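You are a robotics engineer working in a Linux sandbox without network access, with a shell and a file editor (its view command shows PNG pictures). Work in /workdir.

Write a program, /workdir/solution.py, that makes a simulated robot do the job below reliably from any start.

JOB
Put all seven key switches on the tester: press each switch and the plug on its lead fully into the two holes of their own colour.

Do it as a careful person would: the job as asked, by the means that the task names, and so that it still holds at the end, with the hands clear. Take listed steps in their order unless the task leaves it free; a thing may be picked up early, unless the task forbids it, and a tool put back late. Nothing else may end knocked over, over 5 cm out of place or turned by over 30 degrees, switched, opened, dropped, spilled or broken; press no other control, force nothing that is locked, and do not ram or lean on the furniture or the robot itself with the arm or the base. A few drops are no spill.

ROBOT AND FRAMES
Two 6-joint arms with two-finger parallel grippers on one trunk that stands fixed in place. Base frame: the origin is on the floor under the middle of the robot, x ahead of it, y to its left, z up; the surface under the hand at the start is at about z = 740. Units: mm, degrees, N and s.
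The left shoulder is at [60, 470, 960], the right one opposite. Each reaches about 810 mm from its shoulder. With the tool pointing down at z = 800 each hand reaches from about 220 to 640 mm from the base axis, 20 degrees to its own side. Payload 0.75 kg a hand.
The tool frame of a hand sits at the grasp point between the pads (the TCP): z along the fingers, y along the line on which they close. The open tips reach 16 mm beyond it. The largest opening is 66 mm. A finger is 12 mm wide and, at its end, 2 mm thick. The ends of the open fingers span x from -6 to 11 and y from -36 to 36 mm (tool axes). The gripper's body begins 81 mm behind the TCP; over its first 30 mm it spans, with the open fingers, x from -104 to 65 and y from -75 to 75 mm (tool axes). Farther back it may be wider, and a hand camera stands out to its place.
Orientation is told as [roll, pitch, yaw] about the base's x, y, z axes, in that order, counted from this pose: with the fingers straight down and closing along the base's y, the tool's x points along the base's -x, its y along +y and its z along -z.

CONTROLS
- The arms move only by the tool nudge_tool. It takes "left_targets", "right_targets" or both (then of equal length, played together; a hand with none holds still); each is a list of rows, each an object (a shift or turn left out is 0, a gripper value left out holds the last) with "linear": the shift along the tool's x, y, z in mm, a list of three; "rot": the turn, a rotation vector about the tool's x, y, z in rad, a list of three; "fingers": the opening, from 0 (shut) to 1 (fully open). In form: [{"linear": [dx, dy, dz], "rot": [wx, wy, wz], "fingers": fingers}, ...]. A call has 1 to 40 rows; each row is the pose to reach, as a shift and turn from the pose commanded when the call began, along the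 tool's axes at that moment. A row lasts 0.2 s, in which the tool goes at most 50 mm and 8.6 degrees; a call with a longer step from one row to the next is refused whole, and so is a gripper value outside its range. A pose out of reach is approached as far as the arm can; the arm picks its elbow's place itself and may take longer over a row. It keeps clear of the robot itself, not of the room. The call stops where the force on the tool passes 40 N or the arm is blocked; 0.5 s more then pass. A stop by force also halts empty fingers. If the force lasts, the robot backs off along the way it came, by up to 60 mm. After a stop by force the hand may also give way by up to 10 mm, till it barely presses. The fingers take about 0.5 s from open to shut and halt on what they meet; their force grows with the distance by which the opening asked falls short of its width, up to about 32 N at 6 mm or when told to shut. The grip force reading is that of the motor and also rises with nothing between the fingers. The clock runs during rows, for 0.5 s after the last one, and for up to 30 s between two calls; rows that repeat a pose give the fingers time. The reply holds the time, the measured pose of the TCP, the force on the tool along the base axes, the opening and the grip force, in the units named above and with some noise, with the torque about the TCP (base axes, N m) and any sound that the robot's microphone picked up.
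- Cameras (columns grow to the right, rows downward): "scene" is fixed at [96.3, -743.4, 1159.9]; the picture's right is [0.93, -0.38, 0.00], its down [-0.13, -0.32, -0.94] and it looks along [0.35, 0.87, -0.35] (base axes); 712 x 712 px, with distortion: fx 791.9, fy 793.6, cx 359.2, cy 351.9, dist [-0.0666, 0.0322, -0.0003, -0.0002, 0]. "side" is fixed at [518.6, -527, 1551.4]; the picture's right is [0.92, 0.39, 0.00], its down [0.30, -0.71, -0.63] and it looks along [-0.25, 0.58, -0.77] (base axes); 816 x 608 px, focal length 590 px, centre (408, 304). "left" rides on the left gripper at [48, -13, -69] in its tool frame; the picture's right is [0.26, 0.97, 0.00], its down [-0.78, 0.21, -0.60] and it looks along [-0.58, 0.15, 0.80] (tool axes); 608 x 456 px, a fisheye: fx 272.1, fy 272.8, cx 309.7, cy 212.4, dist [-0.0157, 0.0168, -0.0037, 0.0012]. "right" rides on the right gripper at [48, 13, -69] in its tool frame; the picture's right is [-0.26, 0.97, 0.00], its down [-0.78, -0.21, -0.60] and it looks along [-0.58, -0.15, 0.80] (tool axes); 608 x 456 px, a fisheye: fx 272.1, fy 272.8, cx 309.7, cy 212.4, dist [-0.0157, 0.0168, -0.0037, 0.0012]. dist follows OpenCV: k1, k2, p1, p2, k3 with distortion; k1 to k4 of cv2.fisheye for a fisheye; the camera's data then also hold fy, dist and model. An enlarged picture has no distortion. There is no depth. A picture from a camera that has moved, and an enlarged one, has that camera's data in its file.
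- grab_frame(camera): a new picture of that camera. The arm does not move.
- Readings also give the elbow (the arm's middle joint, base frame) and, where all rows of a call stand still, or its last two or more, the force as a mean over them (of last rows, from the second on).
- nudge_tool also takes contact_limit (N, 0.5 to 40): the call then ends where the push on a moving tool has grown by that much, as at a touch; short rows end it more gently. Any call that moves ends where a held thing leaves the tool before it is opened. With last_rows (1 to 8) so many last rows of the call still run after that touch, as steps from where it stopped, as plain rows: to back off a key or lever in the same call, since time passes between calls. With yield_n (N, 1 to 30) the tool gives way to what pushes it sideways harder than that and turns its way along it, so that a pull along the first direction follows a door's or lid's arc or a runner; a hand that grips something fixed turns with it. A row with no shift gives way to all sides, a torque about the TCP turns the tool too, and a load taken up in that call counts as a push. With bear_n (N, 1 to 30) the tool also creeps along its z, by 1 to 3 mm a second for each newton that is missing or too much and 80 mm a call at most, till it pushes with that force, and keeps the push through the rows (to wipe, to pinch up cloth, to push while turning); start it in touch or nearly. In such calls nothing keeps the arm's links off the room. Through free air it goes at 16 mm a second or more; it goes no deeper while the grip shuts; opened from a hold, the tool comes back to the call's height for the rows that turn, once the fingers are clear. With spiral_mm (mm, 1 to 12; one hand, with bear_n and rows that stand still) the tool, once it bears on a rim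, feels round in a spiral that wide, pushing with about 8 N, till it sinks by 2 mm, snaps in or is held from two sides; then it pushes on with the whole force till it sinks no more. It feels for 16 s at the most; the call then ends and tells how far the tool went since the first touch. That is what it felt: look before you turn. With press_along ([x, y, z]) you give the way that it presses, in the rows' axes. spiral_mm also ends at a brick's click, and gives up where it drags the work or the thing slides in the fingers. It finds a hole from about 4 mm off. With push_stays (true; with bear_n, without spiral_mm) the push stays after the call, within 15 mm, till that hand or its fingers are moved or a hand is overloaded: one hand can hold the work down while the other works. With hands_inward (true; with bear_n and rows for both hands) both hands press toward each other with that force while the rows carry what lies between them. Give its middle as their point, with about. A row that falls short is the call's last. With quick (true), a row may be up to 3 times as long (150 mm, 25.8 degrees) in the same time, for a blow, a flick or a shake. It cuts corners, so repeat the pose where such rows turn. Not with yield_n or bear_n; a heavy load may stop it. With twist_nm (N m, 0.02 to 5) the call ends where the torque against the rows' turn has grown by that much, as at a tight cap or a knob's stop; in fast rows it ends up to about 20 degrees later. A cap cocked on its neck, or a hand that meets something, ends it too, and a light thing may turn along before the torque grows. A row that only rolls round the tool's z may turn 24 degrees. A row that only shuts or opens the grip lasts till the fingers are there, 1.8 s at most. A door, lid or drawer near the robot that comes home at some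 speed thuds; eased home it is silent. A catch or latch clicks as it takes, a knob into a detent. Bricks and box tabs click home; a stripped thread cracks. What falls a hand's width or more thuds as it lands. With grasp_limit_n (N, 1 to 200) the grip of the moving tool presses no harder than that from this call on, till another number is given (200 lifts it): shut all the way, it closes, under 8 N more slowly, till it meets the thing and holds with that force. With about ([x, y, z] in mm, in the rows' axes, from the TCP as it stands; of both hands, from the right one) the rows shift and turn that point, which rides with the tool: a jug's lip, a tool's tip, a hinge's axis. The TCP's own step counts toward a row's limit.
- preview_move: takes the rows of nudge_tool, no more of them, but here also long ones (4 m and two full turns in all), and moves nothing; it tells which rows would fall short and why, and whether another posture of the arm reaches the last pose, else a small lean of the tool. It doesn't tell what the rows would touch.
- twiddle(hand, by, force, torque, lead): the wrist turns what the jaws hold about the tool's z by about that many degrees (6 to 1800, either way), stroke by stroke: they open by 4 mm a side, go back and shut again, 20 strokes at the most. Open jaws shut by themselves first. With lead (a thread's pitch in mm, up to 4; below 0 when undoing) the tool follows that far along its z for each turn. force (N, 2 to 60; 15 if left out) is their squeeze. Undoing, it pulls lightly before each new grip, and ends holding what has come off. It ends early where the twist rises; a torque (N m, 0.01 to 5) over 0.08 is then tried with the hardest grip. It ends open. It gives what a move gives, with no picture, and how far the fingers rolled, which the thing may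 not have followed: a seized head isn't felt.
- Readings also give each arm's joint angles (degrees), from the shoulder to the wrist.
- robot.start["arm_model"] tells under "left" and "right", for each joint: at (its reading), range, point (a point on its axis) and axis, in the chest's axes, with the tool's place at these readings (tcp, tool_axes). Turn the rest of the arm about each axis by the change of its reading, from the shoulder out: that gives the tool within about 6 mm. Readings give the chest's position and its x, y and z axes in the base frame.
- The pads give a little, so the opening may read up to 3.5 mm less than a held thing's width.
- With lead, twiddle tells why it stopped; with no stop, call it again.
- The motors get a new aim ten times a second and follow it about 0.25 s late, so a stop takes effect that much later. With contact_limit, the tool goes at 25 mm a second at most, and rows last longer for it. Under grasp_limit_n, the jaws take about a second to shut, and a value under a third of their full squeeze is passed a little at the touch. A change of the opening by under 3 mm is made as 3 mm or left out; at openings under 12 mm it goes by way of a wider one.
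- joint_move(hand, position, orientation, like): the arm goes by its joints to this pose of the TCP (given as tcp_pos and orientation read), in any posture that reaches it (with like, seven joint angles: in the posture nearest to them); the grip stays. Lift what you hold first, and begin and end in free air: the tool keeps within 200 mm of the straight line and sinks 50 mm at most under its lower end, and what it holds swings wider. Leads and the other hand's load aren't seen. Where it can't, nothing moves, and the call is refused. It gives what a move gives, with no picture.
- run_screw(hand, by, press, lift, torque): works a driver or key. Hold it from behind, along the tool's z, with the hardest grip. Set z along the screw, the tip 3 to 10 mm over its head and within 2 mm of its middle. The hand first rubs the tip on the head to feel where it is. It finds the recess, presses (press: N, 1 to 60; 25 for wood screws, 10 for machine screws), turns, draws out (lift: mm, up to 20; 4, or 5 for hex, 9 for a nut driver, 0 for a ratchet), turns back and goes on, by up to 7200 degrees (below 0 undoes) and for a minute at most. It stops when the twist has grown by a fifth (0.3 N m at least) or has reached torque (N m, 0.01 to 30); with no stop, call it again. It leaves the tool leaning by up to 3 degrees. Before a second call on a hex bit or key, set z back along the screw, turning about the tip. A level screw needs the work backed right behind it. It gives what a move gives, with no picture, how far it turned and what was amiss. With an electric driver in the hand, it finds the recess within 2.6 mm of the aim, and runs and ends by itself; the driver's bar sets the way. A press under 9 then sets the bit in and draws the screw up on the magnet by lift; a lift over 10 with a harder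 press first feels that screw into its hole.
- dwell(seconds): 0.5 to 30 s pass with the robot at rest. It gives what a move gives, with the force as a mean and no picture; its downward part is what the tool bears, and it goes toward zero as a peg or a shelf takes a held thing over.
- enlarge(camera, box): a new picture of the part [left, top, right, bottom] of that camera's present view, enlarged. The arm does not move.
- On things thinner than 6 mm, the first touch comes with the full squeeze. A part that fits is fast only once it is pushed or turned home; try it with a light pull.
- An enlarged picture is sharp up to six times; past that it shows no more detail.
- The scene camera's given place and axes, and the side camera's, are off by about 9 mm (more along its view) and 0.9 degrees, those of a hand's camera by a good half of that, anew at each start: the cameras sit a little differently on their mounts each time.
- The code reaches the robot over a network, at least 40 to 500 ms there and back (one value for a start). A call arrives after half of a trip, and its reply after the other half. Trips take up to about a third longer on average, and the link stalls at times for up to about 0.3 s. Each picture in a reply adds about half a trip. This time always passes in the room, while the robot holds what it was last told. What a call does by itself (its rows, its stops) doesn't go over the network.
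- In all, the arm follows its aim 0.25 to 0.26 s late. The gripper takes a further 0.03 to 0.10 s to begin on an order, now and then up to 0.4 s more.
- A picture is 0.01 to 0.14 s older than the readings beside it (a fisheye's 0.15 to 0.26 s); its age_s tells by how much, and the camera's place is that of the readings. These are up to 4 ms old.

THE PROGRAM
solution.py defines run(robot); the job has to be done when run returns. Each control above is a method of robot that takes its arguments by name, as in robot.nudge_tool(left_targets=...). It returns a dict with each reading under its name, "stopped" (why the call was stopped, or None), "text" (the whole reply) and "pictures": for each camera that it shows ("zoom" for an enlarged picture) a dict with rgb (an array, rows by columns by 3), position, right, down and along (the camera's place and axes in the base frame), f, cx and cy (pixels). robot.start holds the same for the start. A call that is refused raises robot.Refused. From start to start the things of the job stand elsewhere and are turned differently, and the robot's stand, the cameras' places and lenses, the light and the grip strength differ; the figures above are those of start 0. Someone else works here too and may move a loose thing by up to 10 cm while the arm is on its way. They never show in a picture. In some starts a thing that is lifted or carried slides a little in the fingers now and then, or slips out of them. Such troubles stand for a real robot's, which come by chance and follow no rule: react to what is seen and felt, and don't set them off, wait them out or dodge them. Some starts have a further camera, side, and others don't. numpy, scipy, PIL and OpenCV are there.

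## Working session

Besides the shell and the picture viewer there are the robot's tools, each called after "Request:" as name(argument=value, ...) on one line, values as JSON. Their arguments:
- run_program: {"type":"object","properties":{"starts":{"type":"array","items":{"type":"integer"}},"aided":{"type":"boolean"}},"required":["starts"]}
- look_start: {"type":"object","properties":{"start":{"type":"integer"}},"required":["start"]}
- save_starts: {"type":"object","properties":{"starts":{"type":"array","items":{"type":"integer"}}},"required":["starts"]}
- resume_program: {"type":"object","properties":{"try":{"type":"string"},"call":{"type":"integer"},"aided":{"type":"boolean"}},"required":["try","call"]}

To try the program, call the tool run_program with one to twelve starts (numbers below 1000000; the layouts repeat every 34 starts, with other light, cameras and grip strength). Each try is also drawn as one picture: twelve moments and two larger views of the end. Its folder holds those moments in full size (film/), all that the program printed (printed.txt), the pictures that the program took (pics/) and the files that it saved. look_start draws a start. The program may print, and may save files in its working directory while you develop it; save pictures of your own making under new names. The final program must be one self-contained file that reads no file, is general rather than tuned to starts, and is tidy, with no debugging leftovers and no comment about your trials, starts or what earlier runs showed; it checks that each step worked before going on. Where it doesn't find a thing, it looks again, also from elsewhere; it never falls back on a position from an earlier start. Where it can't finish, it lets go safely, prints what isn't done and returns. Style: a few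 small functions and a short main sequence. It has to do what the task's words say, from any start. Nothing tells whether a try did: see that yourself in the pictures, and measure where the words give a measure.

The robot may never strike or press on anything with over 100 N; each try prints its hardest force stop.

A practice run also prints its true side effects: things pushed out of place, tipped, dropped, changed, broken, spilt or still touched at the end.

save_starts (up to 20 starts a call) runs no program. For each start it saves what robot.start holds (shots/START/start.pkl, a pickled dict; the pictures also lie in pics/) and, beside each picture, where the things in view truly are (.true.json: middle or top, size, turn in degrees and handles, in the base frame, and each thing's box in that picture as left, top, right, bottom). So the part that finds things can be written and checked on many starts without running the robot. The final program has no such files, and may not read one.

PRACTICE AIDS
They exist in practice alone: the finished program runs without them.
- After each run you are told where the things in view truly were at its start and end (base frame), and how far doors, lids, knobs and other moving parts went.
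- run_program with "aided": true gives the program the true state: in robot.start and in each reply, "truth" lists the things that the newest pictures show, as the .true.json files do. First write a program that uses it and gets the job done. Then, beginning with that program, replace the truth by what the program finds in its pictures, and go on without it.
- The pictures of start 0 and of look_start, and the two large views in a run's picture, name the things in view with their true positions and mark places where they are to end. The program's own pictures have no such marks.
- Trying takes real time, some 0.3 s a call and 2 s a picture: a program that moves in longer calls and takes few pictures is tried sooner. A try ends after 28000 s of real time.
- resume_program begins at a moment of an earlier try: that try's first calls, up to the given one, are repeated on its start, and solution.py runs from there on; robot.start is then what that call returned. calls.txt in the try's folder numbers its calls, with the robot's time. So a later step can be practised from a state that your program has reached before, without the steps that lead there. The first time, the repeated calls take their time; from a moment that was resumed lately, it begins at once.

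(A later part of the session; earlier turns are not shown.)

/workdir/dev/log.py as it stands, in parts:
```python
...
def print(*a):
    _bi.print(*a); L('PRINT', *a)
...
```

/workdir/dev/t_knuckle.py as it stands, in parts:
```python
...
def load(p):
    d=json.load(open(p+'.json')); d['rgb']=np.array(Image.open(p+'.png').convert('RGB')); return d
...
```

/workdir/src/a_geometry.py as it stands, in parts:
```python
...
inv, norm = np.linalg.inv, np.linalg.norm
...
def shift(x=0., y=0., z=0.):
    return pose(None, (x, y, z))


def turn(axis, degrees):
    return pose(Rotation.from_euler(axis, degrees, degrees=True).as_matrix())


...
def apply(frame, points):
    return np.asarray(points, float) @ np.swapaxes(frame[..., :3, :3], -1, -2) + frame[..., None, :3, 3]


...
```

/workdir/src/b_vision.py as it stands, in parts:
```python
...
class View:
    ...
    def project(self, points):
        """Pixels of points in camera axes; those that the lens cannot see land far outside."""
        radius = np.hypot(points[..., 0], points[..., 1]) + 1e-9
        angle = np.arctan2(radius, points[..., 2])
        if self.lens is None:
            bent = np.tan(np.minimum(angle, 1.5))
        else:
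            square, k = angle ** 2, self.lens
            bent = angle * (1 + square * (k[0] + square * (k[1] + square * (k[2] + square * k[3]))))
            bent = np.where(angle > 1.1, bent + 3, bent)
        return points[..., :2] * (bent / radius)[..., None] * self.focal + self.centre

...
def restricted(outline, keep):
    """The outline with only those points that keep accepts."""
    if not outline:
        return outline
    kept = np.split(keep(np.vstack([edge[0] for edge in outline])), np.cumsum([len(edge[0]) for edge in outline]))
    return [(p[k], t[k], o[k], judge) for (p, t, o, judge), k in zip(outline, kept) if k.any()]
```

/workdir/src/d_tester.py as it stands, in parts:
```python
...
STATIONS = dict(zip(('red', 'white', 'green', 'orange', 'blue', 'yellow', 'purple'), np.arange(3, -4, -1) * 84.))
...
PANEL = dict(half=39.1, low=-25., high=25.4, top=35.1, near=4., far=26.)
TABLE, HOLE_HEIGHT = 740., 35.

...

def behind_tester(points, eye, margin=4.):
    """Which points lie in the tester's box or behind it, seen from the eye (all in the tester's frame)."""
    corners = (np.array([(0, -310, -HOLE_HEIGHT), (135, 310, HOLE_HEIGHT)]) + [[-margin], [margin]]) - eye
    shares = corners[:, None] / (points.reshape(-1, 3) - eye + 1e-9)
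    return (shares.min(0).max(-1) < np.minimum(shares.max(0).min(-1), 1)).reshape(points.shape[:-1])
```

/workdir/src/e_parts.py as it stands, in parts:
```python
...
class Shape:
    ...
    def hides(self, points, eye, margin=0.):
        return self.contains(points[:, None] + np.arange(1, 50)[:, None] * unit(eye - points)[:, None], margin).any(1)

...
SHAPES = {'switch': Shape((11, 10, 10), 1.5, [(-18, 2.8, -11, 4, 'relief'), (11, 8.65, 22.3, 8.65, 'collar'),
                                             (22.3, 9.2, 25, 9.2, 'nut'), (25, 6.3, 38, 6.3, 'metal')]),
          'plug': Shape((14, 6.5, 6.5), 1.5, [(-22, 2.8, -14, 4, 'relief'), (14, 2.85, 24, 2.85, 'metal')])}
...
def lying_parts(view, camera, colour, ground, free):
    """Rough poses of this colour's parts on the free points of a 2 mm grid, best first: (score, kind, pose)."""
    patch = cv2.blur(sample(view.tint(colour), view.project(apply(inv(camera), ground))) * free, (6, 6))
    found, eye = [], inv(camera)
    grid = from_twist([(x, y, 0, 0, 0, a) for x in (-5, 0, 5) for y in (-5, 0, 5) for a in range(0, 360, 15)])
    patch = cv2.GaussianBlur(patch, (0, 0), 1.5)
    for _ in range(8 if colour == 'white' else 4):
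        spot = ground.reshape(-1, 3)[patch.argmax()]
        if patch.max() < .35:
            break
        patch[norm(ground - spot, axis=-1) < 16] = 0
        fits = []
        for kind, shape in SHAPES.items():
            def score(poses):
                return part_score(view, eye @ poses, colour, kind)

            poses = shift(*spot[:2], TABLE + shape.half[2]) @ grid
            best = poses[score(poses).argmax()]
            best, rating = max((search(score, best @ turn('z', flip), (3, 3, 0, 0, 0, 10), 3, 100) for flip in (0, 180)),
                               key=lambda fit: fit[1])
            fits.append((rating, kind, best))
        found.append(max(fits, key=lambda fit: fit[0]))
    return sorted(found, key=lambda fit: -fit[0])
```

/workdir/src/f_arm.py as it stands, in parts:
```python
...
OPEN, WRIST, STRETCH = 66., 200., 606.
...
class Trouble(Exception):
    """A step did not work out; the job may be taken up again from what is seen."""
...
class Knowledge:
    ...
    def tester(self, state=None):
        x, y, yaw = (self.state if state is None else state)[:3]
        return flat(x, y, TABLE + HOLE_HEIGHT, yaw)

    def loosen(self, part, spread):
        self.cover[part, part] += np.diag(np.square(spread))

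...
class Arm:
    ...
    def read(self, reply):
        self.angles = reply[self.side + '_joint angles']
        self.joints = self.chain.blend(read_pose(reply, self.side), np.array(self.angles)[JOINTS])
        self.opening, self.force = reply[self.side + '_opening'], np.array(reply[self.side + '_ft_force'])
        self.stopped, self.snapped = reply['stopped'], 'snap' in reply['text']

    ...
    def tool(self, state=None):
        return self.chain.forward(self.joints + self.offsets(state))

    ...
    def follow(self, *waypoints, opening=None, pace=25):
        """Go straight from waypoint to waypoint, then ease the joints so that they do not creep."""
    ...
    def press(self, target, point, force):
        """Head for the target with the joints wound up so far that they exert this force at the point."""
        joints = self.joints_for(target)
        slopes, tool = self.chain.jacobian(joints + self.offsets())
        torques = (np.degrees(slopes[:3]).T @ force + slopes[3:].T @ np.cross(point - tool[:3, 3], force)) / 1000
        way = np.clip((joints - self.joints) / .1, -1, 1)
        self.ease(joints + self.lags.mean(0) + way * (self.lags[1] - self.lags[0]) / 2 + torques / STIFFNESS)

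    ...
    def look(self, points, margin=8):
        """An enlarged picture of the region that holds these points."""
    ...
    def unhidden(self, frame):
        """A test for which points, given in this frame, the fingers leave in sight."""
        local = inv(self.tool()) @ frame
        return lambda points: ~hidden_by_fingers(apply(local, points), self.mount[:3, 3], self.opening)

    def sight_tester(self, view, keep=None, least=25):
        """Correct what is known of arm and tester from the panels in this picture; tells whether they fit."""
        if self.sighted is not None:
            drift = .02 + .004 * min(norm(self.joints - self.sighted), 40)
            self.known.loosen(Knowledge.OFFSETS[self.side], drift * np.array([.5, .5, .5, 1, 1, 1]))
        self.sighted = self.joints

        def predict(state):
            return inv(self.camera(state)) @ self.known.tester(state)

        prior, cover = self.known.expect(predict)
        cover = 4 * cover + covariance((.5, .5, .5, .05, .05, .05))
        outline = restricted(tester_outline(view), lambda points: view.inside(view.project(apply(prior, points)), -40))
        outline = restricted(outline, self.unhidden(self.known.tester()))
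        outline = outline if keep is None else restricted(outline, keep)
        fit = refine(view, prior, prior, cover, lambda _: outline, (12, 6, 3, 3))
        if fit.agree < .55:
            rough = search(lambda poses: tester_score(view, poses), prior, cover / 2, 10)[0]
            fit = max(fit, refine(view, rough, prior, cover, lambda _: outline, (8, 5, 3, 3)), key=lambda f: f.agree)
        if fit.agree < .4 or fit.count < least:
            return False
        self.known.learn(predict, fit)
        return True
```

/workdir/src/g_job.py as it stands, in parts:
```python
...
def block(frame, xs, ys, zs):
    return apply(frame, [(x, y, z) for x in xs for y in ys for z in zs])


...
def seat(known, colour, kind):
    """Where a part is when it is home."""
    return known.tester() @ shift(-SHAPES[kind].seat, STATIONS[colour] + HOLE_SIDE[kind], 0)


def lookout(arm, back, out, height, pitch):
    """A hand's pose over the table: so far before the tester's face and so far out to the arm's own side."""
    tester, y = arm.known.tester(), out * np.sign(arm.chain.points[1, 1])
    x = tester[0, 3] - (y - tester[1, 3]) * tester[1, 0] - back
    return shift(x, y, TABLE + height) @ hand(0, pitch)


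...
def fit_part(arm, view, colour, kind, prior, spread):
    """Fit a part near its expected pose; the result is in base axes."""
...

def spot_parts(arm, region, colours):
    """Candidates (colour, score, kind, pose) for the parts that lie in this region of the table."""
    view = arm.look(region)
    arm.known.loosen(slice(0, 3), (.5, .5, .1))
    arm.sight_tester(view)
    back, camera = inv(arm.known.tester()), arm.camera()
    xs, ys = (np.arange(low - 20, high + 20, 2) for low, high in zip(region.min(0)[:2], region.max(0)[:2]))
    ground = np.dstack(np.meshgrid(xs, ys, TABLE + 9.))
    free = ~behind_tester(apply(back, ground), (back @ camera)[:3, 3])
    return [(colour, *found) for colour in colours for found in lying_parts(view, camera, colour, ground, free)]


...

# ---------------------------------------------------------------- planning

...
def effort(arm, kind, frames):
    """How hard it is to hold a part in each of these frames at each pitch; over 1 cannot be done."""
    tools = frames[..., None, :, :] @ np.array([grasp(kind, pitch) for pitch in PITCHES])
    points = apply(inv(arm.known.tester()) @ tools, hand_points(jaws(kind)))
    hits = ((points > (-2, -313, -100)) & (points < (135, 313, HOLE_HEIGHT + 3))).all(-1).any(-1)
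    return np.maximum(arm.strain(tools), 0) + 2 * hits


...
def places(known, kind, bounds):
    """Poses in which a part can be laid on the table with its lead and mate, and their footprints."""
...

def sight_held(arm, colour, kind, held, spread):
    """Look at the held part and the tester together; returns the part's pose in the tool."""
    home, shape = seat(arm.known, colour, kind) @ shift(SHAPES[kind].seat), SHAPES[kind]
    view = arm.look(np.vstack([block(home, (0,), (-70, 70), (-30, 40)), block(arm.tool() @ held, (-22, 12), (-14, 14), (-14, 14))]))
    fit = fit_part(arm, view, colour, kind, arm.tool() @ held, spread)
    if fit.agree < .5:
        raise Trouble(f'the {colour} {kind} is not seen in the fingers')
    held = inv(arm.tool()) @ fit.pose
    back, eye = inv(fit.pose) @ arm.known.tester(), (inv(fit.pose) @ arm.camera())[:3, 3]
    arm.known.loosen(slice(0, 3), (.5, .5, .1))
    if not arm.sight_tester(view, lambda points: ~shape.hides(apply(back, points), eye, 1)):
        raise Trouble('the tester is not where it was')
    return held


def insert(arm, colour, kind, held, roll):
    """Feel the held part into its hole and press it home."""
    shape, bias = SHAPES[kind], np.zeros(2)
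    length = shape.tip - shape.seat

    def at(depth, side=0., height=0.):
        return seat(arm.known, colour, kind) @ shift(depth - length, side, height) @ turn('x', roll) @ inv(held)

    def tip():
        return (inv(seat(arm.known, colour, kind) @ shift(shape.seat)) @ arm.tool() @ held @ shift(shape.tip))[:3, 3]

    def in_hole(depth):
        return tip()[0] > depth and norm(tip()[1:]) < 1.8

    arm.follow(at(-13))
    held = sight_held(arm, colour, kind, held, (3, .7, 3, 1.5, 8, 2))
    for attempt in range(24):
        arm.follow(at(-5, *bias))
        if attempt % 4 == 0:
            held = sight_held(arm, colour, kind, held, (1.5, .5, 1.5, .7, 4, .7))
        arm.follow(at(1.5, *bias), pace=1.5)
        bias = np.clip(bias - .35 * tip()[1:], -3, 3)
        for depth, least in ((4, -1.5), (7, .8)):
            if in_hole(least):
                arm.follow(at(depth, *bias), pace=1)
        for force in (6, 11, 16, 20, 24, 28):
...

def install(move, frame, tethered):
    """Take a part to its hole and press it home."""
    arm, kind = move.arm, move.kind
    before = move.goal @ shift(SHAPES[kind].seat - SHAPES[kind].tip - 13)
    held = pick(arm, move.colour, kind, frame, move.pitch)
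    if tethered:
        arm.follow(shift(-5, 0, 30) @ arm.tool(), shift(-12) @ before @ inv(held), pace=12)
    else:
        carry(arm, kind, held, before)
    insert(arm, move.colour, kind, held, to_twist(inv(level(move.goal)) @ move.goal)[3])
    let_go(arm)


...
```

View /workdir/tmp/a.png

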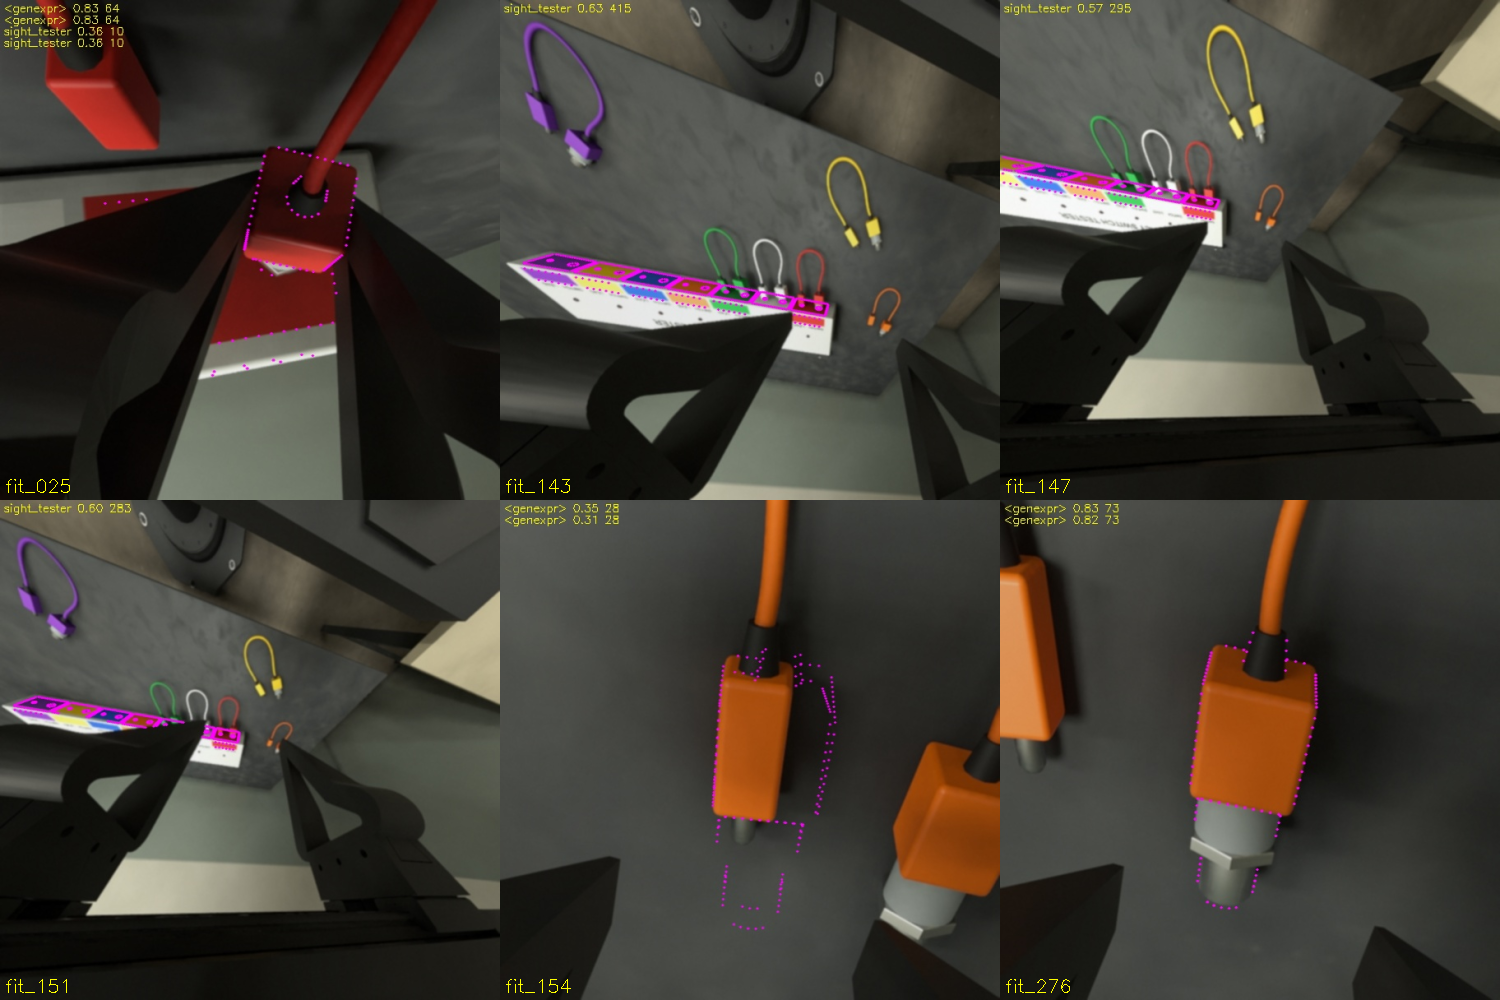

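```bash
cd /workdir/runs/022_start0 && awk '/MOVE/{m=$0} /^      c[0-9]/{if(m){print substr(m,1,120); m=""}; print}' log.txt | sed -n '28,140p' | sed 's/ \+/ /g; s/op .*//; s/bias.*F/F/' | cut -c1-120
```

```text
 c244 follow tip [ 3.77 -0.4 0.34] F [-3.1 0.4 3.2] 
 c245 press tip [ 6.28 -0.09 0.46] F [-7.9 -1.2 3.2] 
 c246 press tip [ 7.98 -0.13 0.46] F [-16.1 -0.4 4.5] 
 c247 press tip [12.69 -0.2 0.37] F [-18. -2.1 3. ] 
[c276 t583 f91] MOVE left white plug p15 cost 0.00 (485 210 747 | -4) HOME (502 227 775 | 4) roll 0
 c285 follow tip [-14.28 2.39 -1.04] F [-3.5 2.7 -0.4] 
 c287 follow tip [-5.88 1.83 -0.69] F [-5.1 2.9 0.9] 
 c289 follow tip [ 0.83 -0.21 -0.47] F [-5.9 1.9 3.2] 
 c290 follow tip [ 1.53 -0.22 -0.37] F [-4. 1.5 2.1] 
 c291 follow tip [ 3.56 -0.14 -0.78] F [-7.8 1.7 8.5] 
 c292 press tip [ 4.57 -0.16 -0.48] F [-4.5 -4. 1. ] 
 c293 press tip [ 5.88 -0.07 -0.52] F [-19.8 3.3 4. ] 
 c294 press tip [10.24 -0.14 -0.48] F [-20.7 1. 1.5] 
[c364 t765 f121] MOVE left green switch p40 cost 0.84 (378 -123 750 | -28) HOME (495 182 775 | 4) roll 5
 c375 follow tip [-13.99 0.49 -0.36] F [-2.5 2.9 0.7] 
 c377 follow tip [-5.05 1.67 0.38] F [-2.1 3.3 0.4] 
 c379 follow tip [ 0.26 1.4 -0.69] F [-3.1 3.5 1.3] 
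 c380 follow tip [ 3. -0.27 0.21] F [-1.7 -0.8 2.6] 
 c381 follow tip [ 6.12 -0.27 0.38] F [-3.3 2.2 0.8] 
 c382 press tip [ 8.18 -0.32 0.15] F [-13.7 3.7 4.8] 
 c383 press tip [12.4 -0.48 0.23] F [-13.3 1.1 3.2] 
[c412 t868 f137] MOVE left green plug p20 cost 0.03 (484 125 746 | -5) HOME (507 143 775 | 4) roll -5
 c421 follow tip [-12.72 2.62 -0.3 ] F [-2.5 2.6 0.3] 
 c423 follow tip [-4.86 2.58 -0.44] F [-4. 3.1 0.4] 
 c425 follow tip [0.8 0.37 0.01] F [-2.8 -0.7 4.7] 
 c426 follow tip [1.76 0.27 0.12] F [-7.3 4.4 1.3] 
 c427 follow tip [3.38 0.08 0.17] F [-10.1 4.2 3.5] 
 c428 press tip [ 5.17 0.03 -0.05] F [-7.5 -1.7 5.8] 
 c429 press tip [ 6.67 -0.1 -0.4 ] F [-20. 5.1 6.6] 
 c430 press tip [10.47 -0. -0.15] F [-20.5 0.2 5.3] 
[c723 t1492 f275] MOVE left orange switch p10 cost 0.08 (533 535 750 | -6) HOME (500 98 775 | 4) roll -25
 c736 follow tip [-12.69 0.26 -0.57] F [-2.7 0.8 0.7] 
 c738 follow tip [-4.71 2.32 -1.19] F [-4.7 4.6 0.9] 
 c740 follow tip [-0.77 -0.93 -1.92] F [-1.2 -0.2 0.4] 
 c741 follow tip [-5.31 3.13 -8.75] F [ 0.7 -0.1 -1.9] 
 c742 follow tip [-0.78 1.6 -3.09] F [-5.1 2.5 -1.3] 
 c743 follow tip [-6.27 1.4 -7.81] F [ 3.2 -4. -2.6] 
 c744 follow tip [-0.52 0.75 -1.75] F [-0.9 -1.4 -0.7] 
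 c745 follow tip [-5.44 1.04 -5.39] F [ 2.4 -2.6 -3.9] 
 c746 follow tip [1.46 0.1 1.59] F [ 2.2 -2. -1. ] 
 c747 follow tip [2.23 0.03 1.29] F [-3.8 2.1 -0.2] 
 c748 follow tip [ 3.7 -0.12 1.01] F [-9.7 6.2 3.9] 
 c749 press tip [ 7.31 -0.53 1.15] F [-17.2 7.6 6.8] 
 c750 press tip [11.86 -0.13 1.21] F [-13.8 1.7 2.9] 
[c763 t1582 f283] MOVE left orange plug p40 cost 0.55 (494 31 747 | 4) HOME (512 59 775 | 4) roll -10
 c772 follow tip [-11.45 1.87 -0.68] F [-2.5 5. 0.3] 
 c774 follow tip [-3.6 1.03 0.04] F [ 1.2 0.3 -0.6] 
 c776 follow tip [ 1.59 0.38 -0.18] F [-1.3 0.6 1. ] 
 c777 follow tip [ 1.99 -0.08 -0.13] F [-3.6 0.6 3.3] 
 c778 follow tip [ 3.14 -0.18 -0.22] F [-9.9 7.7 3.3] 
 c779 press tip [6.08 0.06 0.17] F [-11.4 3.1 6. ] 
 c780 press tip [10.9 0.01 0.21] F [-13. 2.2 2.4] 
[c793 t1642 f291] MOVE right blue switch p20 cost 0.64 (393 -246 750 | 7) HOME (504 15 775 | 4) roll 25
 c804 follow tip [-15.09 -0.7 -3.25] F [-1.6 -1.6 0.3] 
 c806 follow tip [-6.15 0.25 -0.31] F [0.2 1.1 0.7] 
 c808 follow tip [ 0.63 1.1 -0.54] F [-2.1 -1.5 1.5] 
 c809 follow tip [ 0.65 1.02 -0.54] F [-8. -4.8 1.8] 
 c810 follow tip [ -8.69 -3.57 -14.55] F [-2.8 -3.1 -1.2] 
 c811 follow tip [-0.15 0.75 -2.05] F [ 1.3 2.2 -0.3] 
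 c812 follow tip [ -8.45 -3.86 -13.54] F [ 4.7 4.9 -2.5] 
 c813 follow tip [-0.38 -0.52 -1.47] F [-0.9 -2.1 -0.8] 
 c814 follow tip [ 2.43 -0.07 0.25] F [1.6 2.3 0. ] 
 c815 follow tip [ 3.22 -0. 0.18] F [-2.1 -0.2 2. ] 
 c816 press tip [ 5.04 -0.23 0.38] F [-9.3 -2.7 3.4] 
 c817 press tip [ 8.17 -0.24 0.01] F [-13.2 -2.2 2.4] 
 c818 press tip [12.37 -0.27 0.03] F [-17. -2.2 0.4] 
[c831 t1728 f299] MOVE right blue plug p40 cost 0.68 (494 -42 746 | -14) HOME (519 -25 775 | 4) roll 10
 c840 follow tip [-13.64 -0.13 -1.6 ] F [-0.7 -2.3 0.1] 
 c842 follow tip [-5.51 -1. -1.67] F [-1. -0.5 0.1] 
 c844 follow tip [ 0.4 -0.37 -0.32] F [ 0.1 -0.8 0.6] 
 c845 follow tip [ 1.85 -0.53 -0.21] F [-6.9 -6. 3.7] 
 c846 follow tip [ 2.77 0.23 -1.1 ] F [-11.9 -9.2 4.2] 
 c847 press tip [ 4.42 -0.33 -0.87] F [-6.5 1.8 3.5] 
 c848 press tip [ 6.83 -0.4 -0.77] F [-19.1 -10.2 5.6] 
 c849 press tip [10.96 -0.59 -0.71] F [-21.3 -7.3 4.1] 
[c862 t1791 f307] MOVE left yellow switch p35 cost 0.92 (329 425 750 | 33) HOME (511 -70 775 | 4) roll -25
 c875 follow tip [-13.89 1.12 -3.55] F [-0.2 -0.4 1.4] 
 c877 follow tip [-4.01 2.85 -1.06] F [-5.8 9. 2.4] 
 c879 follow tip [-0.03 0.51 -3.26] F [-2.6 3.9 1.3] 
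 c880 follow tip [ -6.63 6.18 -17.34] F [-1.8 3.7 -1. ] 
 c881 follow tip [-0.02 0.39 -3.43] F [-0.1 -2.3 -0.3] 
 c882 follow tip [ -6.82 3.32 -12.66] F [ 2.8 -5.1 -2.4] 
 c883 follow tip [ 0.05 0.38 -3.16] F [ 1.9 -6.2 -1.5] 
 c884 follow tip [ -6.36 3.07 -12.09] F [ 1.7 -2.6 -3.5] 
 c885 follow tip [-0.17 0.02 -2.06] F [ 1.6 -6.4 -0.5] 
 c886 follow tip [ -6.52 5.03 -11.77] F [ 0.1 -2.1 -1.7] 
 c888 follow tip [ 0.29 -0.46 1.6 ] F [-2.2 -1.3 -0.5] 
 c889 follow tip [2.63 0.1 0.09] F [-1.2 -0.8 -0.5] 
 c890 follow tip [3.09 0.06 0.17] F [-6.8 6.8 1.5] 
 c891 press tip [7.18 0.24 0.13] F [-9. 3.5 5.9] 
 c892 press tip [11.01 -0.06 0.39] F [-13.6 4.4 1.6] 
 c893 press tip [13.08 -0.06 0.27] F [-25.6 10. 4.8] 
[c906 t1893 f316] MOVE right yellow plug p25 cost 0.18 (513 -111 746 | 22) HOME (524 -108 775 | 4) roll 10
 c915 follow tip [-12.49 -0.18 -0.75] F [-1.3 -1.2 -0.3] 
 c917 follow tip [-5. -1.19 0.16] F [ 1. -0.1 0.6] 
 c919 follow tip [ 0.88 -0.02 -0.18] F [0.5 1.2 0.1] 
 c920 follow tip [ 2. -0.12 0.58] F [-3.4 -1.4 0.7] 
 c921 follow tip [ 3.54 0.02 -0.1 ] F [-10.7 -7.2 5.4] 
 c922 press tip [ 5.7 -0.09 0.3 ] F [-15.4 -6.5 5.4] 
 c923 press tip [10.21 -0.39 0.15] F [-14.6 -4.8 3.1] 
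[c936 t1952 f324] MOVE right purple switch p5 cost 0.63 (347 -7 750 | -45) HOME (517 -153 775 | 4) roll 25
 c947 follow tip [-12.43 -0.77 1.5 ] F [-4.1 -2.4 1. ] 
 c949 follow tip [-4.75 -1.18 -0.59] F [-0.8 -1.1 0.3] 
 c951 follow tip [ 1.31 -0.69 0.07] F [-1.5 -1. 0.1] 
 c952 follow tip [ 2.26 -0.62 0.12] F [-8.9 -3.9 -1.4] 
 c953 follow tip [ 4.33 0.01 -0.58] F [-9.6 -4.7 4.5] 
 c954 press tip [ 6.88 -0.22 -0.14] F [-10.6 -2.4 2. ] 
 c955 press tip [ 8.43 -0.36 -0.32] F [-17.1 -3.2 3.7] 
 c956 press tip [12.81 -0.4 -0.52] F [-16.7 -0.7 -0.6] 
[c969 t2025 f332] MOVE right purple plug p20 cost 0.08 (515 -197 747 | 7) HOME (531 -192 775 | 4) roll 0
 c978 follow tip [-13.24 -1.48 0.33] F [0.8 0. 0.1] 
 c980 follow tip [-5.33 -0.44 -1.04] F [3.1 1.9 0.5] 
 c982 follow tip [ 0.1 -0.78 -1.36] F [ 0.9 1.3 -0.3] 
```

View /workdir/runs/022_start0/fit_025.jpg

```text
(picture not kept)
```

```bash
cd /workdir && python3 - <<'EOF'
import json,glob,pickle
zs=set();ch=set()
for s in range(34):
    for f in glob.glob(f'shots/{s}/pics/*.true.json'):
        for t in json.load(open(f))['things']:
            if 'foot_top_z' in t: zs.add(t['foot_top_z'][0])
    st=pickle.load(open(f'shots/{s}/start.pkl','rb')); ch.add(tuple(st['chest position']))
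print(zs,ch)
EOF
cat runs/022_start0/pics/$(ls runs/022_start0/pics | grep zoom.json | sed -n 4p) | head -c 700; ls runs/022_start0/pics | wc -l; du -sh runs/022_start0; df -h /workdir | tail -1
```

```text
{740.0} {(-0.1, -0.1, 959.9), (-0.2, -0.0, 960.0), (0.1, -0.1, 959.9), (0.1, 0.0, 960.0), (-0.0, 0.1, 960.0), (0.2, 0.0, 960.0), (-0.2, -0.0, 960.1), (-0.1, 0.0, 960.1), (0.0, 0.1, 960.1), (0.1, 0.0, 959.9), (0.1, 0.1, 960.0), (-0.1, -0.0, 959.9), (0.0, 0.1, 959.9), (0.0, -0.2, 959.9), (-0.1, -0.2, 960.0), (-0.1, 0.1, 960.1), (0.1, 0.1, 959.8), (0.0, -0.1, 960.0), (-0.1, 0.1, 959.8), (-0.1, 0.1, 959.9), (-0.2, -0.1, 960.0), (-0.0, -0.0, 960.3), (-0.1, -0.1, 960.1), (-0.0, 0.0, 960.0), (0.0, 0.0, 960.1)}
{"position": [263.4, 392.5, 1122.8], "right": [-0.1994, 0.9798, -0.0157], "down": [0.624, 0.1393, 0.7689], "along": [0.7556, 0.1434, -0.6392], "f": 200.4, "cx": 429.7, "cy": 429.7, "age_s": 0.167}684
160M	runs/022_start0
/dev/vda        252G  2.5G   79G   3% /
```

```bash
cd /workdir && python3 - <<'EOF'
def sub(p,a,b):
    t=open(p).read(); assert t.count(a)==1,(p,a,t.count(a)); open(p,'w').write(t.replace(a,b))
sub('src/b_vision.py','''            bent = np.where(angle > 1.1, bent + 3, bent)
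''','')
sub('src/b_vision.py','''"""Pixels of points in camera axes; those that the lens cannot see land far outside."""''','''"""Pixels of points given in camera axes."""''')
sub('src/b_vision.py','''        angle = np.arctan2(radius, points[..., 2])
        if self.lens is None:
            bent = np.tan(np.minimum(angle, 1.5))''','''        angle = np.minimum(np.arctan2(radius, points[..., 2]), 1.5)
        if self.lens is None:
            bent = np.tan(angle)''')
sub('src/d_tester.py','TABLE, HOLE_HEIGHT = 740., 35.','''TABLE, HOLE_HEIGHT = 740., 37.
TESTER_BOX = np.array([(0, -310, -HOLE_HEIGHT), (135, 310, PANEL['top'])])''')
sub('src/d_tester.py','''def behind_tester(points, eye, margin=4.):
    """Which points lie in the tester's box or behind it, seen from the eye (all in the tester's frame)."""
    corners = (np.array([(0, -310, -HOLE_HEIGHT), (135, 310, HOLE_HEIGHT)]) + [[-margin], [margin]]) - eye
    shares = corners[:, None] / (points.reshape(-1, 3) - eye + 1e-9)
''','''def behind_box(box, frame, points, eye, margin):
    """Which points lie in a box (two corners, in this frame) or behind it, seen from the eye."""
    rays = (points.reshape(-1, 3) - eye) @ frame[:3, :3]
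    shares = (box + [[-margin], [margin]] - apply(inv(frame), [eye]))[:, None] / (rays + 1e-9)
''')
sub('src/e_parts.py','''    """Rough poses of this colour's parts on the free points of a 2 mm grid, best first: (score, kind, pose)."""''',
'''    """Ways to read this colour's patches on the free points of a 2 mm grid as parts: (kind, score, pose)."""''')
sub('src/e_parts.py','''    found, eye = [], inv(camera)
''','''    eye = inv(camera)
''')
sub('src/e_parts.py','''        fits = []
''','')
sub('src/e_parts.py','''            fits.append((rating, kind, best))
        found.append(max(fits, key=lambda fit: fit[0]))
    return sorted(found, key=lambda fit: -fit[0])''','''            yield kind, rating, best''')
sub('src/f_arm.py','''        outline = restricted(outline, self.unhidden(self.known.tester()))
''','''        outline = restricted(outline, self.unhidden(self.known.tester()))
        outline = restricted(outline, lambda points: (points[:, 0] == 0) | (inv(prior)[2, 3] > PANEL['top'] + 35))
''')
t=open('src/g_job.py').read()
a=t.index('def spot_parts'); b=t.index('# ---------------------------------------------------------------- planning')
t=t[:a]+'''def spot_parts(arm, region, colours, seated):
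    """Candidates (colour, kind, score, pose) for the parts that lie in this region of the table."""
    view, known = arm.look(region), arm.known
    known.loosen(slice(0, 3), (.5, .5, .1))
    arm.sight_tester(view)
    camera = arm.camera()
    xs, ys = (np.arange(low - 20, high + 20, 2) for low, high in zip(region.min(0)[:2], region.max(0)[:2]))
    ground = np.dstack(np.meshgrid(xs, ys, TABLE + 9.))
    boxes = [(TESTER_BOX, known.tester())] + [(SHAPES[key[1]].half * [[-1], [1]], seat(known, *key)) for key in seated]
    free = ~np.any([behind_box(*box, ground, camera[:3, 3], 4) for box in boxes], 0)
    return [(colour, *found) for colour in colours for found in lying_parts(view, camera, colour, ground, free)]


def choose_parts(candidates, wanted):
    """The likeliest poses of the wanted parts.  The white ones come last, since other switches have pale noses."""
    parts, missing = {}, (.85, None)
    for colour in sorted(STATIONS, key='white'.__eq__):
        noses = np.vstack([np.zeros(3), *(block(frame, (0, 15, 30), (0,), (0,)) for (_, kind), frame in parts.items()
                                          if colour == 'white' and kind == 'switch')])
        switches, plugs = ([missing] + [found[2:] for found in candidates if found[:2] == (colour, kind) in wanted
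                                        and norm(noses - found[3][:3, 3], axis=1).min() > 14] for kind in SHAPES)
        pairs = [(a, b) for a in switches for b in plugs if a is missing or b is missing or norm((a[1] - b[1])[:3, 3]) > 14]
        best = max(pairs, key=lambda pair: pair[0][0] + pair[1][0])
        parts.update({(colour, kind): found[1] for kind, found in zip(SHAPES, best) if found is not missing})
    return parts


def survey(arms, seated):
    """Where the loose parts lie.  Where one is missing, the arms look again from other places."""
    wanted = {(colour, kind) for colour in STATIONS for kind in SHAPES} - seated
    candidates, parts = [], {}
    for ahead, aside, height in ((0, 0, 320), (70, 40, 280), (-30, -40, 260)):
        for arm in arms:
            for back, out, depth in ((230, 140, 10), (170, 400, 110)):
                target = lookout(arm, back - ahead, out + aside, height, 12)
                arm.follow(target, opening=OPEN, pace=35)
                region = block(shift(target[0, 3] + back, target[1, 3], TABLE), (-290, depth), (-165, 165), (0,))
                candidates += spot_parts(arm, region, {colour for colour, _ in wanted}, seated)
        parts = choose_parts(candidates, wanted)
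        if set(parts) == wanted:
            break
    return parts


'''+t[b:]
t=t.replace("hits = ((points > (-2, -313, -100)) & (points < (135, 313, HOLE_HEIGHT + 3))).all(-1).any(-1)","hits = ((points > TESTER_BOX[0] - 2) & (points < TESTER_BOX[1] + 3)).all(-1).any(-1)")
a=t.index('def sight_held'); b=t.index('def install')
t=t[:a]+'''def sight_held(arm, colour, kind, held, spread):
    """Look at the held part and the tester together; returns the part's pose in the tool, and if the tester fits."""
    home, shape = seat(arm.known, colour, kind) @ shift(SHAPES[kind].seat), SHAPES[kind]
    view = arm.look(np.vstack([block(home, (0,), (-70, 70), (-30, 40)),
                               block(arm.tool() @ held, (-22, 12), (-14, 14), (-14, 14))]))
    fit = fit_part(arm, view, colour, kind, arm.tool() @ held, spread)
    if fit.agree < .5:
        raise Trouble(f'the {colour} {kind} is not seen in the fingers')
    held = inv(arm.tool()) @ fit.pose
    back, eye = inv(fit.pose) @ arm.known.tester(), (inv(fit.pose) @ arm.camera())[:3, 3]
    arm.known.loosen(slice(0, 3), (.5, .5, .1))
    return held, arm.sight_tester(view, lambda points: ~shape.hides(apply(back, points), eye, 1))


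def insert(arm, colour, kind, held, roll):
    """Feel the held part into its hole and press it home."""
    shape, bias = SHAPES[kind], np.zeros(2)
    length = shape.tip - shape.seat

    def at(depth, side=0., height=0.):
        return seat(arm.known, colour, kind) @ shift(depth - length, side, height) @ turn('x', roll) @ inv(held)

    def tip():
        return (inv(seat(arm.known, colour, kind) @ shift(shape.seat)) @ arm.tool() @ held @ shift(shape.tip))[:3, 3]

    def in_hole(depth):
        return tip()[0] > depth and norm(tip()[1:]) < 1.8

    for attempt in range(16):
        if attempt % 4 == 0:
            arm.follow(at(-22, 0, 25))
            held, sighted = sight_held(arm, colour, kind, held, (3, .7, 3, 1.5, 8, 2))
            if not sighted:
                raise Trouble('the tester is not where it was')
        arm.follow(at(-13, 0, 4))
        arm.follow(at(-5, *bias))
        if attempt % 4 == 0:
            held, _ = sight_held(arm, colour, kind, held, (1.5, .5, 1.5, .7, 4, .7))
        arm.follow(at(1.5, *bias), pace=1.5)
        bias = np.clip(bias - .35 * tip()[1:], -3, 3)
        for depth, least in ((4, -1.5), (7, .8)):
            if in_hole(least):
                arm.follow(at(depth, *bias), pace=1)
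        for force in (6, 11, 16, 20, 24, 28):
            if not in_hole(1.8) or tip()[0] > length + 5 or norm(arm.force) > 33:
                break
            arm.press(at(min(tip()[0] + 3, length)), (arm.tool() @ held)[:3, 3], force * arm.known.tester()[:3, 0])
            if arm.snapped:
                return
        if tip()[0] > length - 1.5:
            return
        arm.follow(at(-8, 0, 0 if in_hole(1) else 4), pace=3)
    raise Trouble(f'the {colour} {kind} did not go in')


'''+t[b:]
t=t.replace('''        arm.follow(shift(-5, 0, 30) @ arm.tool(), shift(-12) @ before @ inv(held), pace=12)''','''        arm.follow(shift(-5, 0, 30) @ arm.tool(), shift(-12, 0, 15) @ before @ inv(held), pace=12)''')
open('src/g_job.py','w').write(t)
EOF
python3 dev/build.py dev/hooks.py dev/log.py
```

```text
(no output)
```

Request:
run_program(starts=[1,2,3,4])

```text
start 1: the program ran to its end; ended at 3446 s after 1851 calls; force stops 0; side effects: none; picture: runs/023_start1/film.png
truly, at the start (base frame, mm): red switch lead middle [359.0, -135.0, 744.0]; red key switch middle [427.0, -115.0, 750.0], turned -96.0 degrees; red test plug middle [424.0, -167.0, 746.0], turned -96.0 degrees; white switch lead middle [307.0, 311.0, 744.0]; white key switch middle [368.0, 349.0, 750.0], turned -81.0 degrees; white test plug middle [378.0, 298.0, 746.0], turned -81.0 degrees; green switch lead middle [299.0, -223.0, 744.0]; green key switch middle [370.0, -217.0, 750.0], turned -107.0 degrees; green test plug middle [357.0, -267.0, 746.0], turned -107.0 degrees; orange switch lead middle [301.0, 171.0, 744.0]; orange key switch middle [359.0, 213.0, 750.0], turned -76.0 degrees; orange test plug middle [373.0, 163.0, 746.0], turned -76.0 degrees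; blue switch lead middle [345.0, -359.0, 744.0]; blue key switch middle [406.0, -323.0, 750.0], turned -81.0 degrees; blue test plug middle [416.0, -374.0, 746.0], turned -81.0 degrees; yellow switch lead middle [285.0, -9.0, 744.0]
truly, at the end (base frame, mm): red switch lead middle [409.0, 194.0, 765.0]; red key switch middle [470.0, 221.0, 777.0], turned -85.0 degrees; red test plug middle [476.0, 181.0, 777.0], turned -84.0 degrees; white switch lead middle [416.0, 109.0, 767.0]; white key switch middle [479.0, 137.0, 777.0], turned -85.0 degrees; white test plug middle [484.0, 98.0, 777.0], turned -84.0 degrees; green switch lead middle [424.0, 28.0, 765.0]; green key switch middle [486.0, 54.0, 777.0], turned -85.0 degrees; green test plug middle [492.0, 14.0, 777.0], turned -85.0 degrees; orange switch lead middle [432.0, -59.0, 765.0]; orange key switch middle [494.0, -30.0, 777.0], turned -85.0 degrees; orange test plug middle [499.0, -70.0, 777.0], turned -84.0 degrees; blue switch lead middle [439.0, -139.0, 766.0]; blue key switch middle [501.0, -113.0, 777.0], turned -85.0 degrees; blue test plug middle [507.0, -153.0, 777.0], turned -84.0 degrees; yellow switch lead middle [447.0, -224.0, 765.0]
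the tester is not where it was
the tester is not where it was
the tester is not where it was
the tester is not where it was
the tester is not where it was
the tester is not where it was
the tester is not where it was
the tester is not where it was
the tester is not where it was
the tester is not where it was
the tester is not where it was
the tester is not where it was
the tester is not where it was
the tester is not where it was
the tester is not where it was
the tester is not where it was
the tester is not where it was
the tester is not where it was
the tester is not where it was
the tester is not where it was
the right arm was stopped: stopped in row 6 (right hand): the held thing left the tool; the commanded pose is now the measured one
the tester is not where it was
the tester is not where it was
the tester is not where it was
the tester is not where it was
the tester is not where it was
the tester is not where it was
the tester is not where it was
the tester is not where it was
the tester is not where it was
the tester is not where it was
the tester is not where it was
the tester is not where it was
the tester is not where it was
the tester is not where it was
the tester is not where it was
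the tester is not where it was
the tester is not where it was
the tester is not where it was
the tester is not where it was
the tester is not where it was
the tester is not where it was
not done: [('purple', 'plug')]

start 2: the program crashed; ended at 123 s after 60 calls; force stops 1, the hardest at 44 N; side effects: none; picture: runs/023_start2/film.png
truly, at the start (base frame, mm): red switch lead middle [231.0, -144.0, 744.0]; red key switch middle [295.0, -114.0, 750.0], turned -86.0 degrees; red test plug middle [300.0, -165.0, 746.0], turned -86.0 degrees; white switch lead middle [371.0, 318.0, 744.0]; white key switch middle [406.0, 380.0, 750.0], turned -52.0 degrees; white test plug middle [440.0, 340.0, 746.0], turned -52.0 degrees; green switch lead middle [264.0, -214.0, 744.0]; green key switch middle [336.0, -222.0, 750.0], turned -118.0 degrees; green test plug middle [312.0, -269.0, 746.0], turned -118.0 degrees; orange switch lead middle [284.0, 211.0, 744.0]; orange key switch middle [355.0, 203.0, 750.0], turned -119.0 degrees; orange test plug middle [331.0, 157.0, 746.0], turned -119.0 degrees; blue switch lead middle [365.0, -396.0, 744.0]; blue key switch middle [434.0, -410.0, 750.0], turned -124.0 degrees; blue test plug middle [407.0, -455.0, 746.0], turned -124.0 degrees; yellow switch lead middle [341.0, -103.0, 744.0]
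truly, at the end (base frame, mm): red switch lead middle [219.0, 1.0, 744.0]; red key switch middle [292.0, 23.0, 750.0], turned -90.0 degrees; red test plug middle [279.0, -22.0, 746.0], turned -83.0 degrees; white switch lead middle [371.0, 318.0, 744.0]; white key switch middle [406.0, 380.0, 750.0], turned -52.0 degrees; white test plug middle [440.0, 340.0, 746.0], turned -52.0 degrees; green switch lead middle [264.0, -214.0, 744.0]; green key switch middle [336.0, -222.0, 750.0], turned -118.0 degrees; green test plug middle [312.0, -269.0, 746.0], turned -118.0 degrees; orange switch lead middle [462.0, 483.0, 744.0]; orange key switch middle [533.0, 505.0, 750.0], turned -91.0 degrees; orange test plug middle [524.0, 470.0, 746.0], turned -76.0 degrees; blue switch lead middle [365.0, -396.0, 744.0]; blue key switch middle [434.0, -410.0, 750.0], turned -124.0 degrees; blue test plug middle [407.0, -455.0, 746.0], turned -124.0 degrees; yellow switch lead middle [342.0, -103.0, 744.0]
Traceback (most recent call last):
  File "solution.py", line 1246, in run
    try: _run(_ROBOT[0])
         ~~~~^^^^^^^^^^^
  File "solution.py", line 1146, in run
    clear_hand(arm)
    ~~~~~~~~~~^^^^^
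  File "solution.py", line 1118, in clear_hand
    withdraw(arm)
    ~~~~~~~~^^^^^
  File "solution.py", line 1104, in withdraw
    arm.follow(shift(z=max(0, 930 - arm.tool()[2, 3])) @ arm.tool(), lookout(arm, 170, 400, 320, 12), opening=OPEN, pace=35)
    ~~~~~~~~~~^^^^^^^^^^^^^^^^^^^^^^^^^^^^^^^^^^^^^^^^^^^^^^^^^^^^^^^^^^^^^^^^^^^^^^^^^^^^^^^^^^^^^^^^^^^^^^^^^^^^^^^^^^^^^^
  File "solution.py", line 1237, in g
    try: return f(self, *a, **k)
                ~^^^^^^^^^^^^^^^
  File "solution.py", line 669, in follow
    self.send([*aims, aims[-1], aims[-1], path[-1] + self.lags.mean(0)], opening)
    ~~~~~~~~~^^^^^^^^^^^^^^^^^^^^^^^^^^^^^^^^^^^^^^^^^^^^^^^^^^^^^^^^^^^^^^^^^^^^
  File "solution.py", line 657, in send
    raise Trouble(f'the {self.side} arm was stopped: {self.stopped}')
<run_path>.Trouble: the right arm was stopped: stopped in row 3 (right hand): the force on the tool passed its limit at 44 N (the readings are from after the stop); the commanded pose is now the measured one

start 3: the program ran to its end; ended at 1267 s after 635 calls; force stops 0; side effects: none; picture: runs/023_start3/film.png
truly, at the start (base frame, mm): red switch lead middle [422.0, 24.0, 744.0]; red key switch middle [495.0, 24.0, 750.0], turned -115.0 degrees; red test plug middle [475.0, -24.0, 746.0], turned -115.0 degrees; white switch lead middle [342.0, 435.0, 744.0]; white key switch middle [409.0, 463.0, 750.0], turned -90.0 degrees; white test plug middle [411.0, 411.0, 746.0], turned -90.0 degrees; green switch lead middle [273.0, -120.0, 744.0]; green key switch middle [327.0, -73.0, 750.0], turned -71.0 degrees; green test plug middle [345.0, -122.0, 746.0], turned -71.0 degrees; orange switch lead middle [429.0, 240.0, 744.0]; orange key switch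 middle [482.0, 286.0, 750.0], turned -73.0 degrees; orange test plug middle [502.0, 238.0, 746.0], turned -71.0 degrees; blue switch lead middle [317.0, -202.0, 744.0]; blue key switch middle [388.0, -197.0, 750.0], turned -107.0 degrees; blue test plug middle [374.0, -247.0, 746.0], turned -107.0 degrees; yellow switch lead middle [347.0, 53.0, 744.0]
truly, at the end (base frame, mm): red switch lead middle [467.0, 390.0, 767.0]; red key switch middle [531.0, 414.0, 777.0], turned -89.0 degrees; red test plug middle [533.0, 374.0, 777.0], turned -89.0 degrees; white switch lead middle [468.0, 308.0, 765.0]; white key switch middle [532.0, 330.0, 777.0], turned -89.0 degrees; white test plug middle [534.0, 290.0, 777.0], turned -88.0 degrees; green switch lead middle [469.0, 225.0, 765.0]; green key switch middle [534.0, 246.0, 777.0], turned -89.0 degrees; green test plug middle [535.0, 206.0, 777.0], turned -88.0 degrees; orange switch lead middle [471.0, 138.0, 766.0]; orange key switch middle [535.0, 162.0, 777.0], turned -89.0 degrees; orange test plug middle [537.0, 122.0, 777.0], turned -88.0 degrees; blue switch lead middle [472.0, 58.0, 765.0]; blue key switch middle [535.0, 79.0, 776.0], turned -89.0 degrees; blue test plug middle [538.0, 38.0, 777.0], turned -89.0 degrees; yellow switch lead middle [473.0, -30.0, 766.0]
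not done: []

start 4: the program ran to its end; ended at 2919 s after 1367 calls; force stops 1, the hardest at 40 N; side effects: none; picture: runs/023_start4/film.png
truly, at the start (base frame, mm): red switch lead middle [216.0, -169.0, 744.0]; red key switch middle [265.0, -117.0, 750.0], turned -65.0 degrees; red test plug middle [288.0, -163.0, 746.0], turned -65.0 degrees; white switch lead middle [347.0, 409.0, 744.0]; white key switch middle [418.0, 405.0, 750.0], turned -115.0 degrees; white test plug middle [398.0, 358.0, 746.0], turned -115.0 degrees; green switch lead middle [232.0, -289.0, 744.0]; green key switch middle [274.0, -232.0, 750.0], turned -59.0 degrees; green test plug middle [303.0, -275.0, 746.0], turned -59.0 degrees; orange switch lead middle [258.0, 160.0, 744.0]; orange key switch middle [303.0, 215.0, 750.0], turned -62.0 degrees; orange test plug middle [329.0, 170.0, 746.0], turned -62.0 degrees; blue switch lead middle [347.0, -424.0, 744.0]; blue key switch middle [384.0, -363.0, 750.0], turned -54.0 degrees; blue test plug middle [416.0, -404.0, 746.0], turned -54.0 degrees; yellow switch lead middle [223.0, -62.0, 744.0]
truly, at the end (base frame, mm): red switch lead middle [309.0, 233.0, 765.0]; red key switch middle [370.0, 261.0, 777.0], turned -84.0 degrees; red test plug middle [376.0, 221.0, 777.0], turned -83.0 degrees; white switch lead middle [318.0, 148.0, 765.0]; white key switch middle [380.0, 177.0, 777.0], turned -84.0 degrees; white test plug middle [386.0, 137.0, 777.0], turned -83.0 degrees; green switch lead middle [327.0, 67.0, 765.0]; green key switch middle [388.0, 94.0, 777.0], turned -83.0 degrees; green test plug middle [395.0, 54.0, 777.0], turned -83.0 degrees; orange switch lead middle [337.0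, -20.0, 765.0]; orange key switch middle [398.0, 10.0, 777.0], turned -84.0 degrees; orange test plug middle [405.0, -30.0, 777.0], turned -83.0 degrees; blue switch lead middle [347.0, -101.0, 765.0]; blue key switch middle [408.0, -73.0, 777.0], turned -84.0 degrees; blue test plug middle [414.0, -113.0, 777.0], turned -83.0 degrees; yellow switch lead middle [357.0, -184.0, 763.0]
the red plug was not gripped
the red switch was not gripped
the red plug is not where it was
the red plug is not where it was
the red plug is not where it was
the red switch was not gripped
the red plug was not gripped
the red plug was not gripped
the right arm was stopped: stopped in row 13 (right hand): the arm was blocked (arm near the robot's body); the commanded pose is now the measured one
the right arm was stopped: stopped in row 4 (right hand): the force on the tool passed its limit at 40 N (the readings are from after the stop); the commanded pose is now the measured one
the tester is not where it was
the tester is not where it was
the tester is not where it was
the tester is not where it was
the tester is not where it was
the tester is not where it was
the tester is not where it was
the tester is not where it was
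the tester is not where it was
the tester is not where it was
the tester is not where it was
the tester is not where it was
the tester is not where it was
the tester is not where it was
the tester is not where it was
the tester is not where it was
the tester is not where it was
the tester is not where it was
not done: []
```

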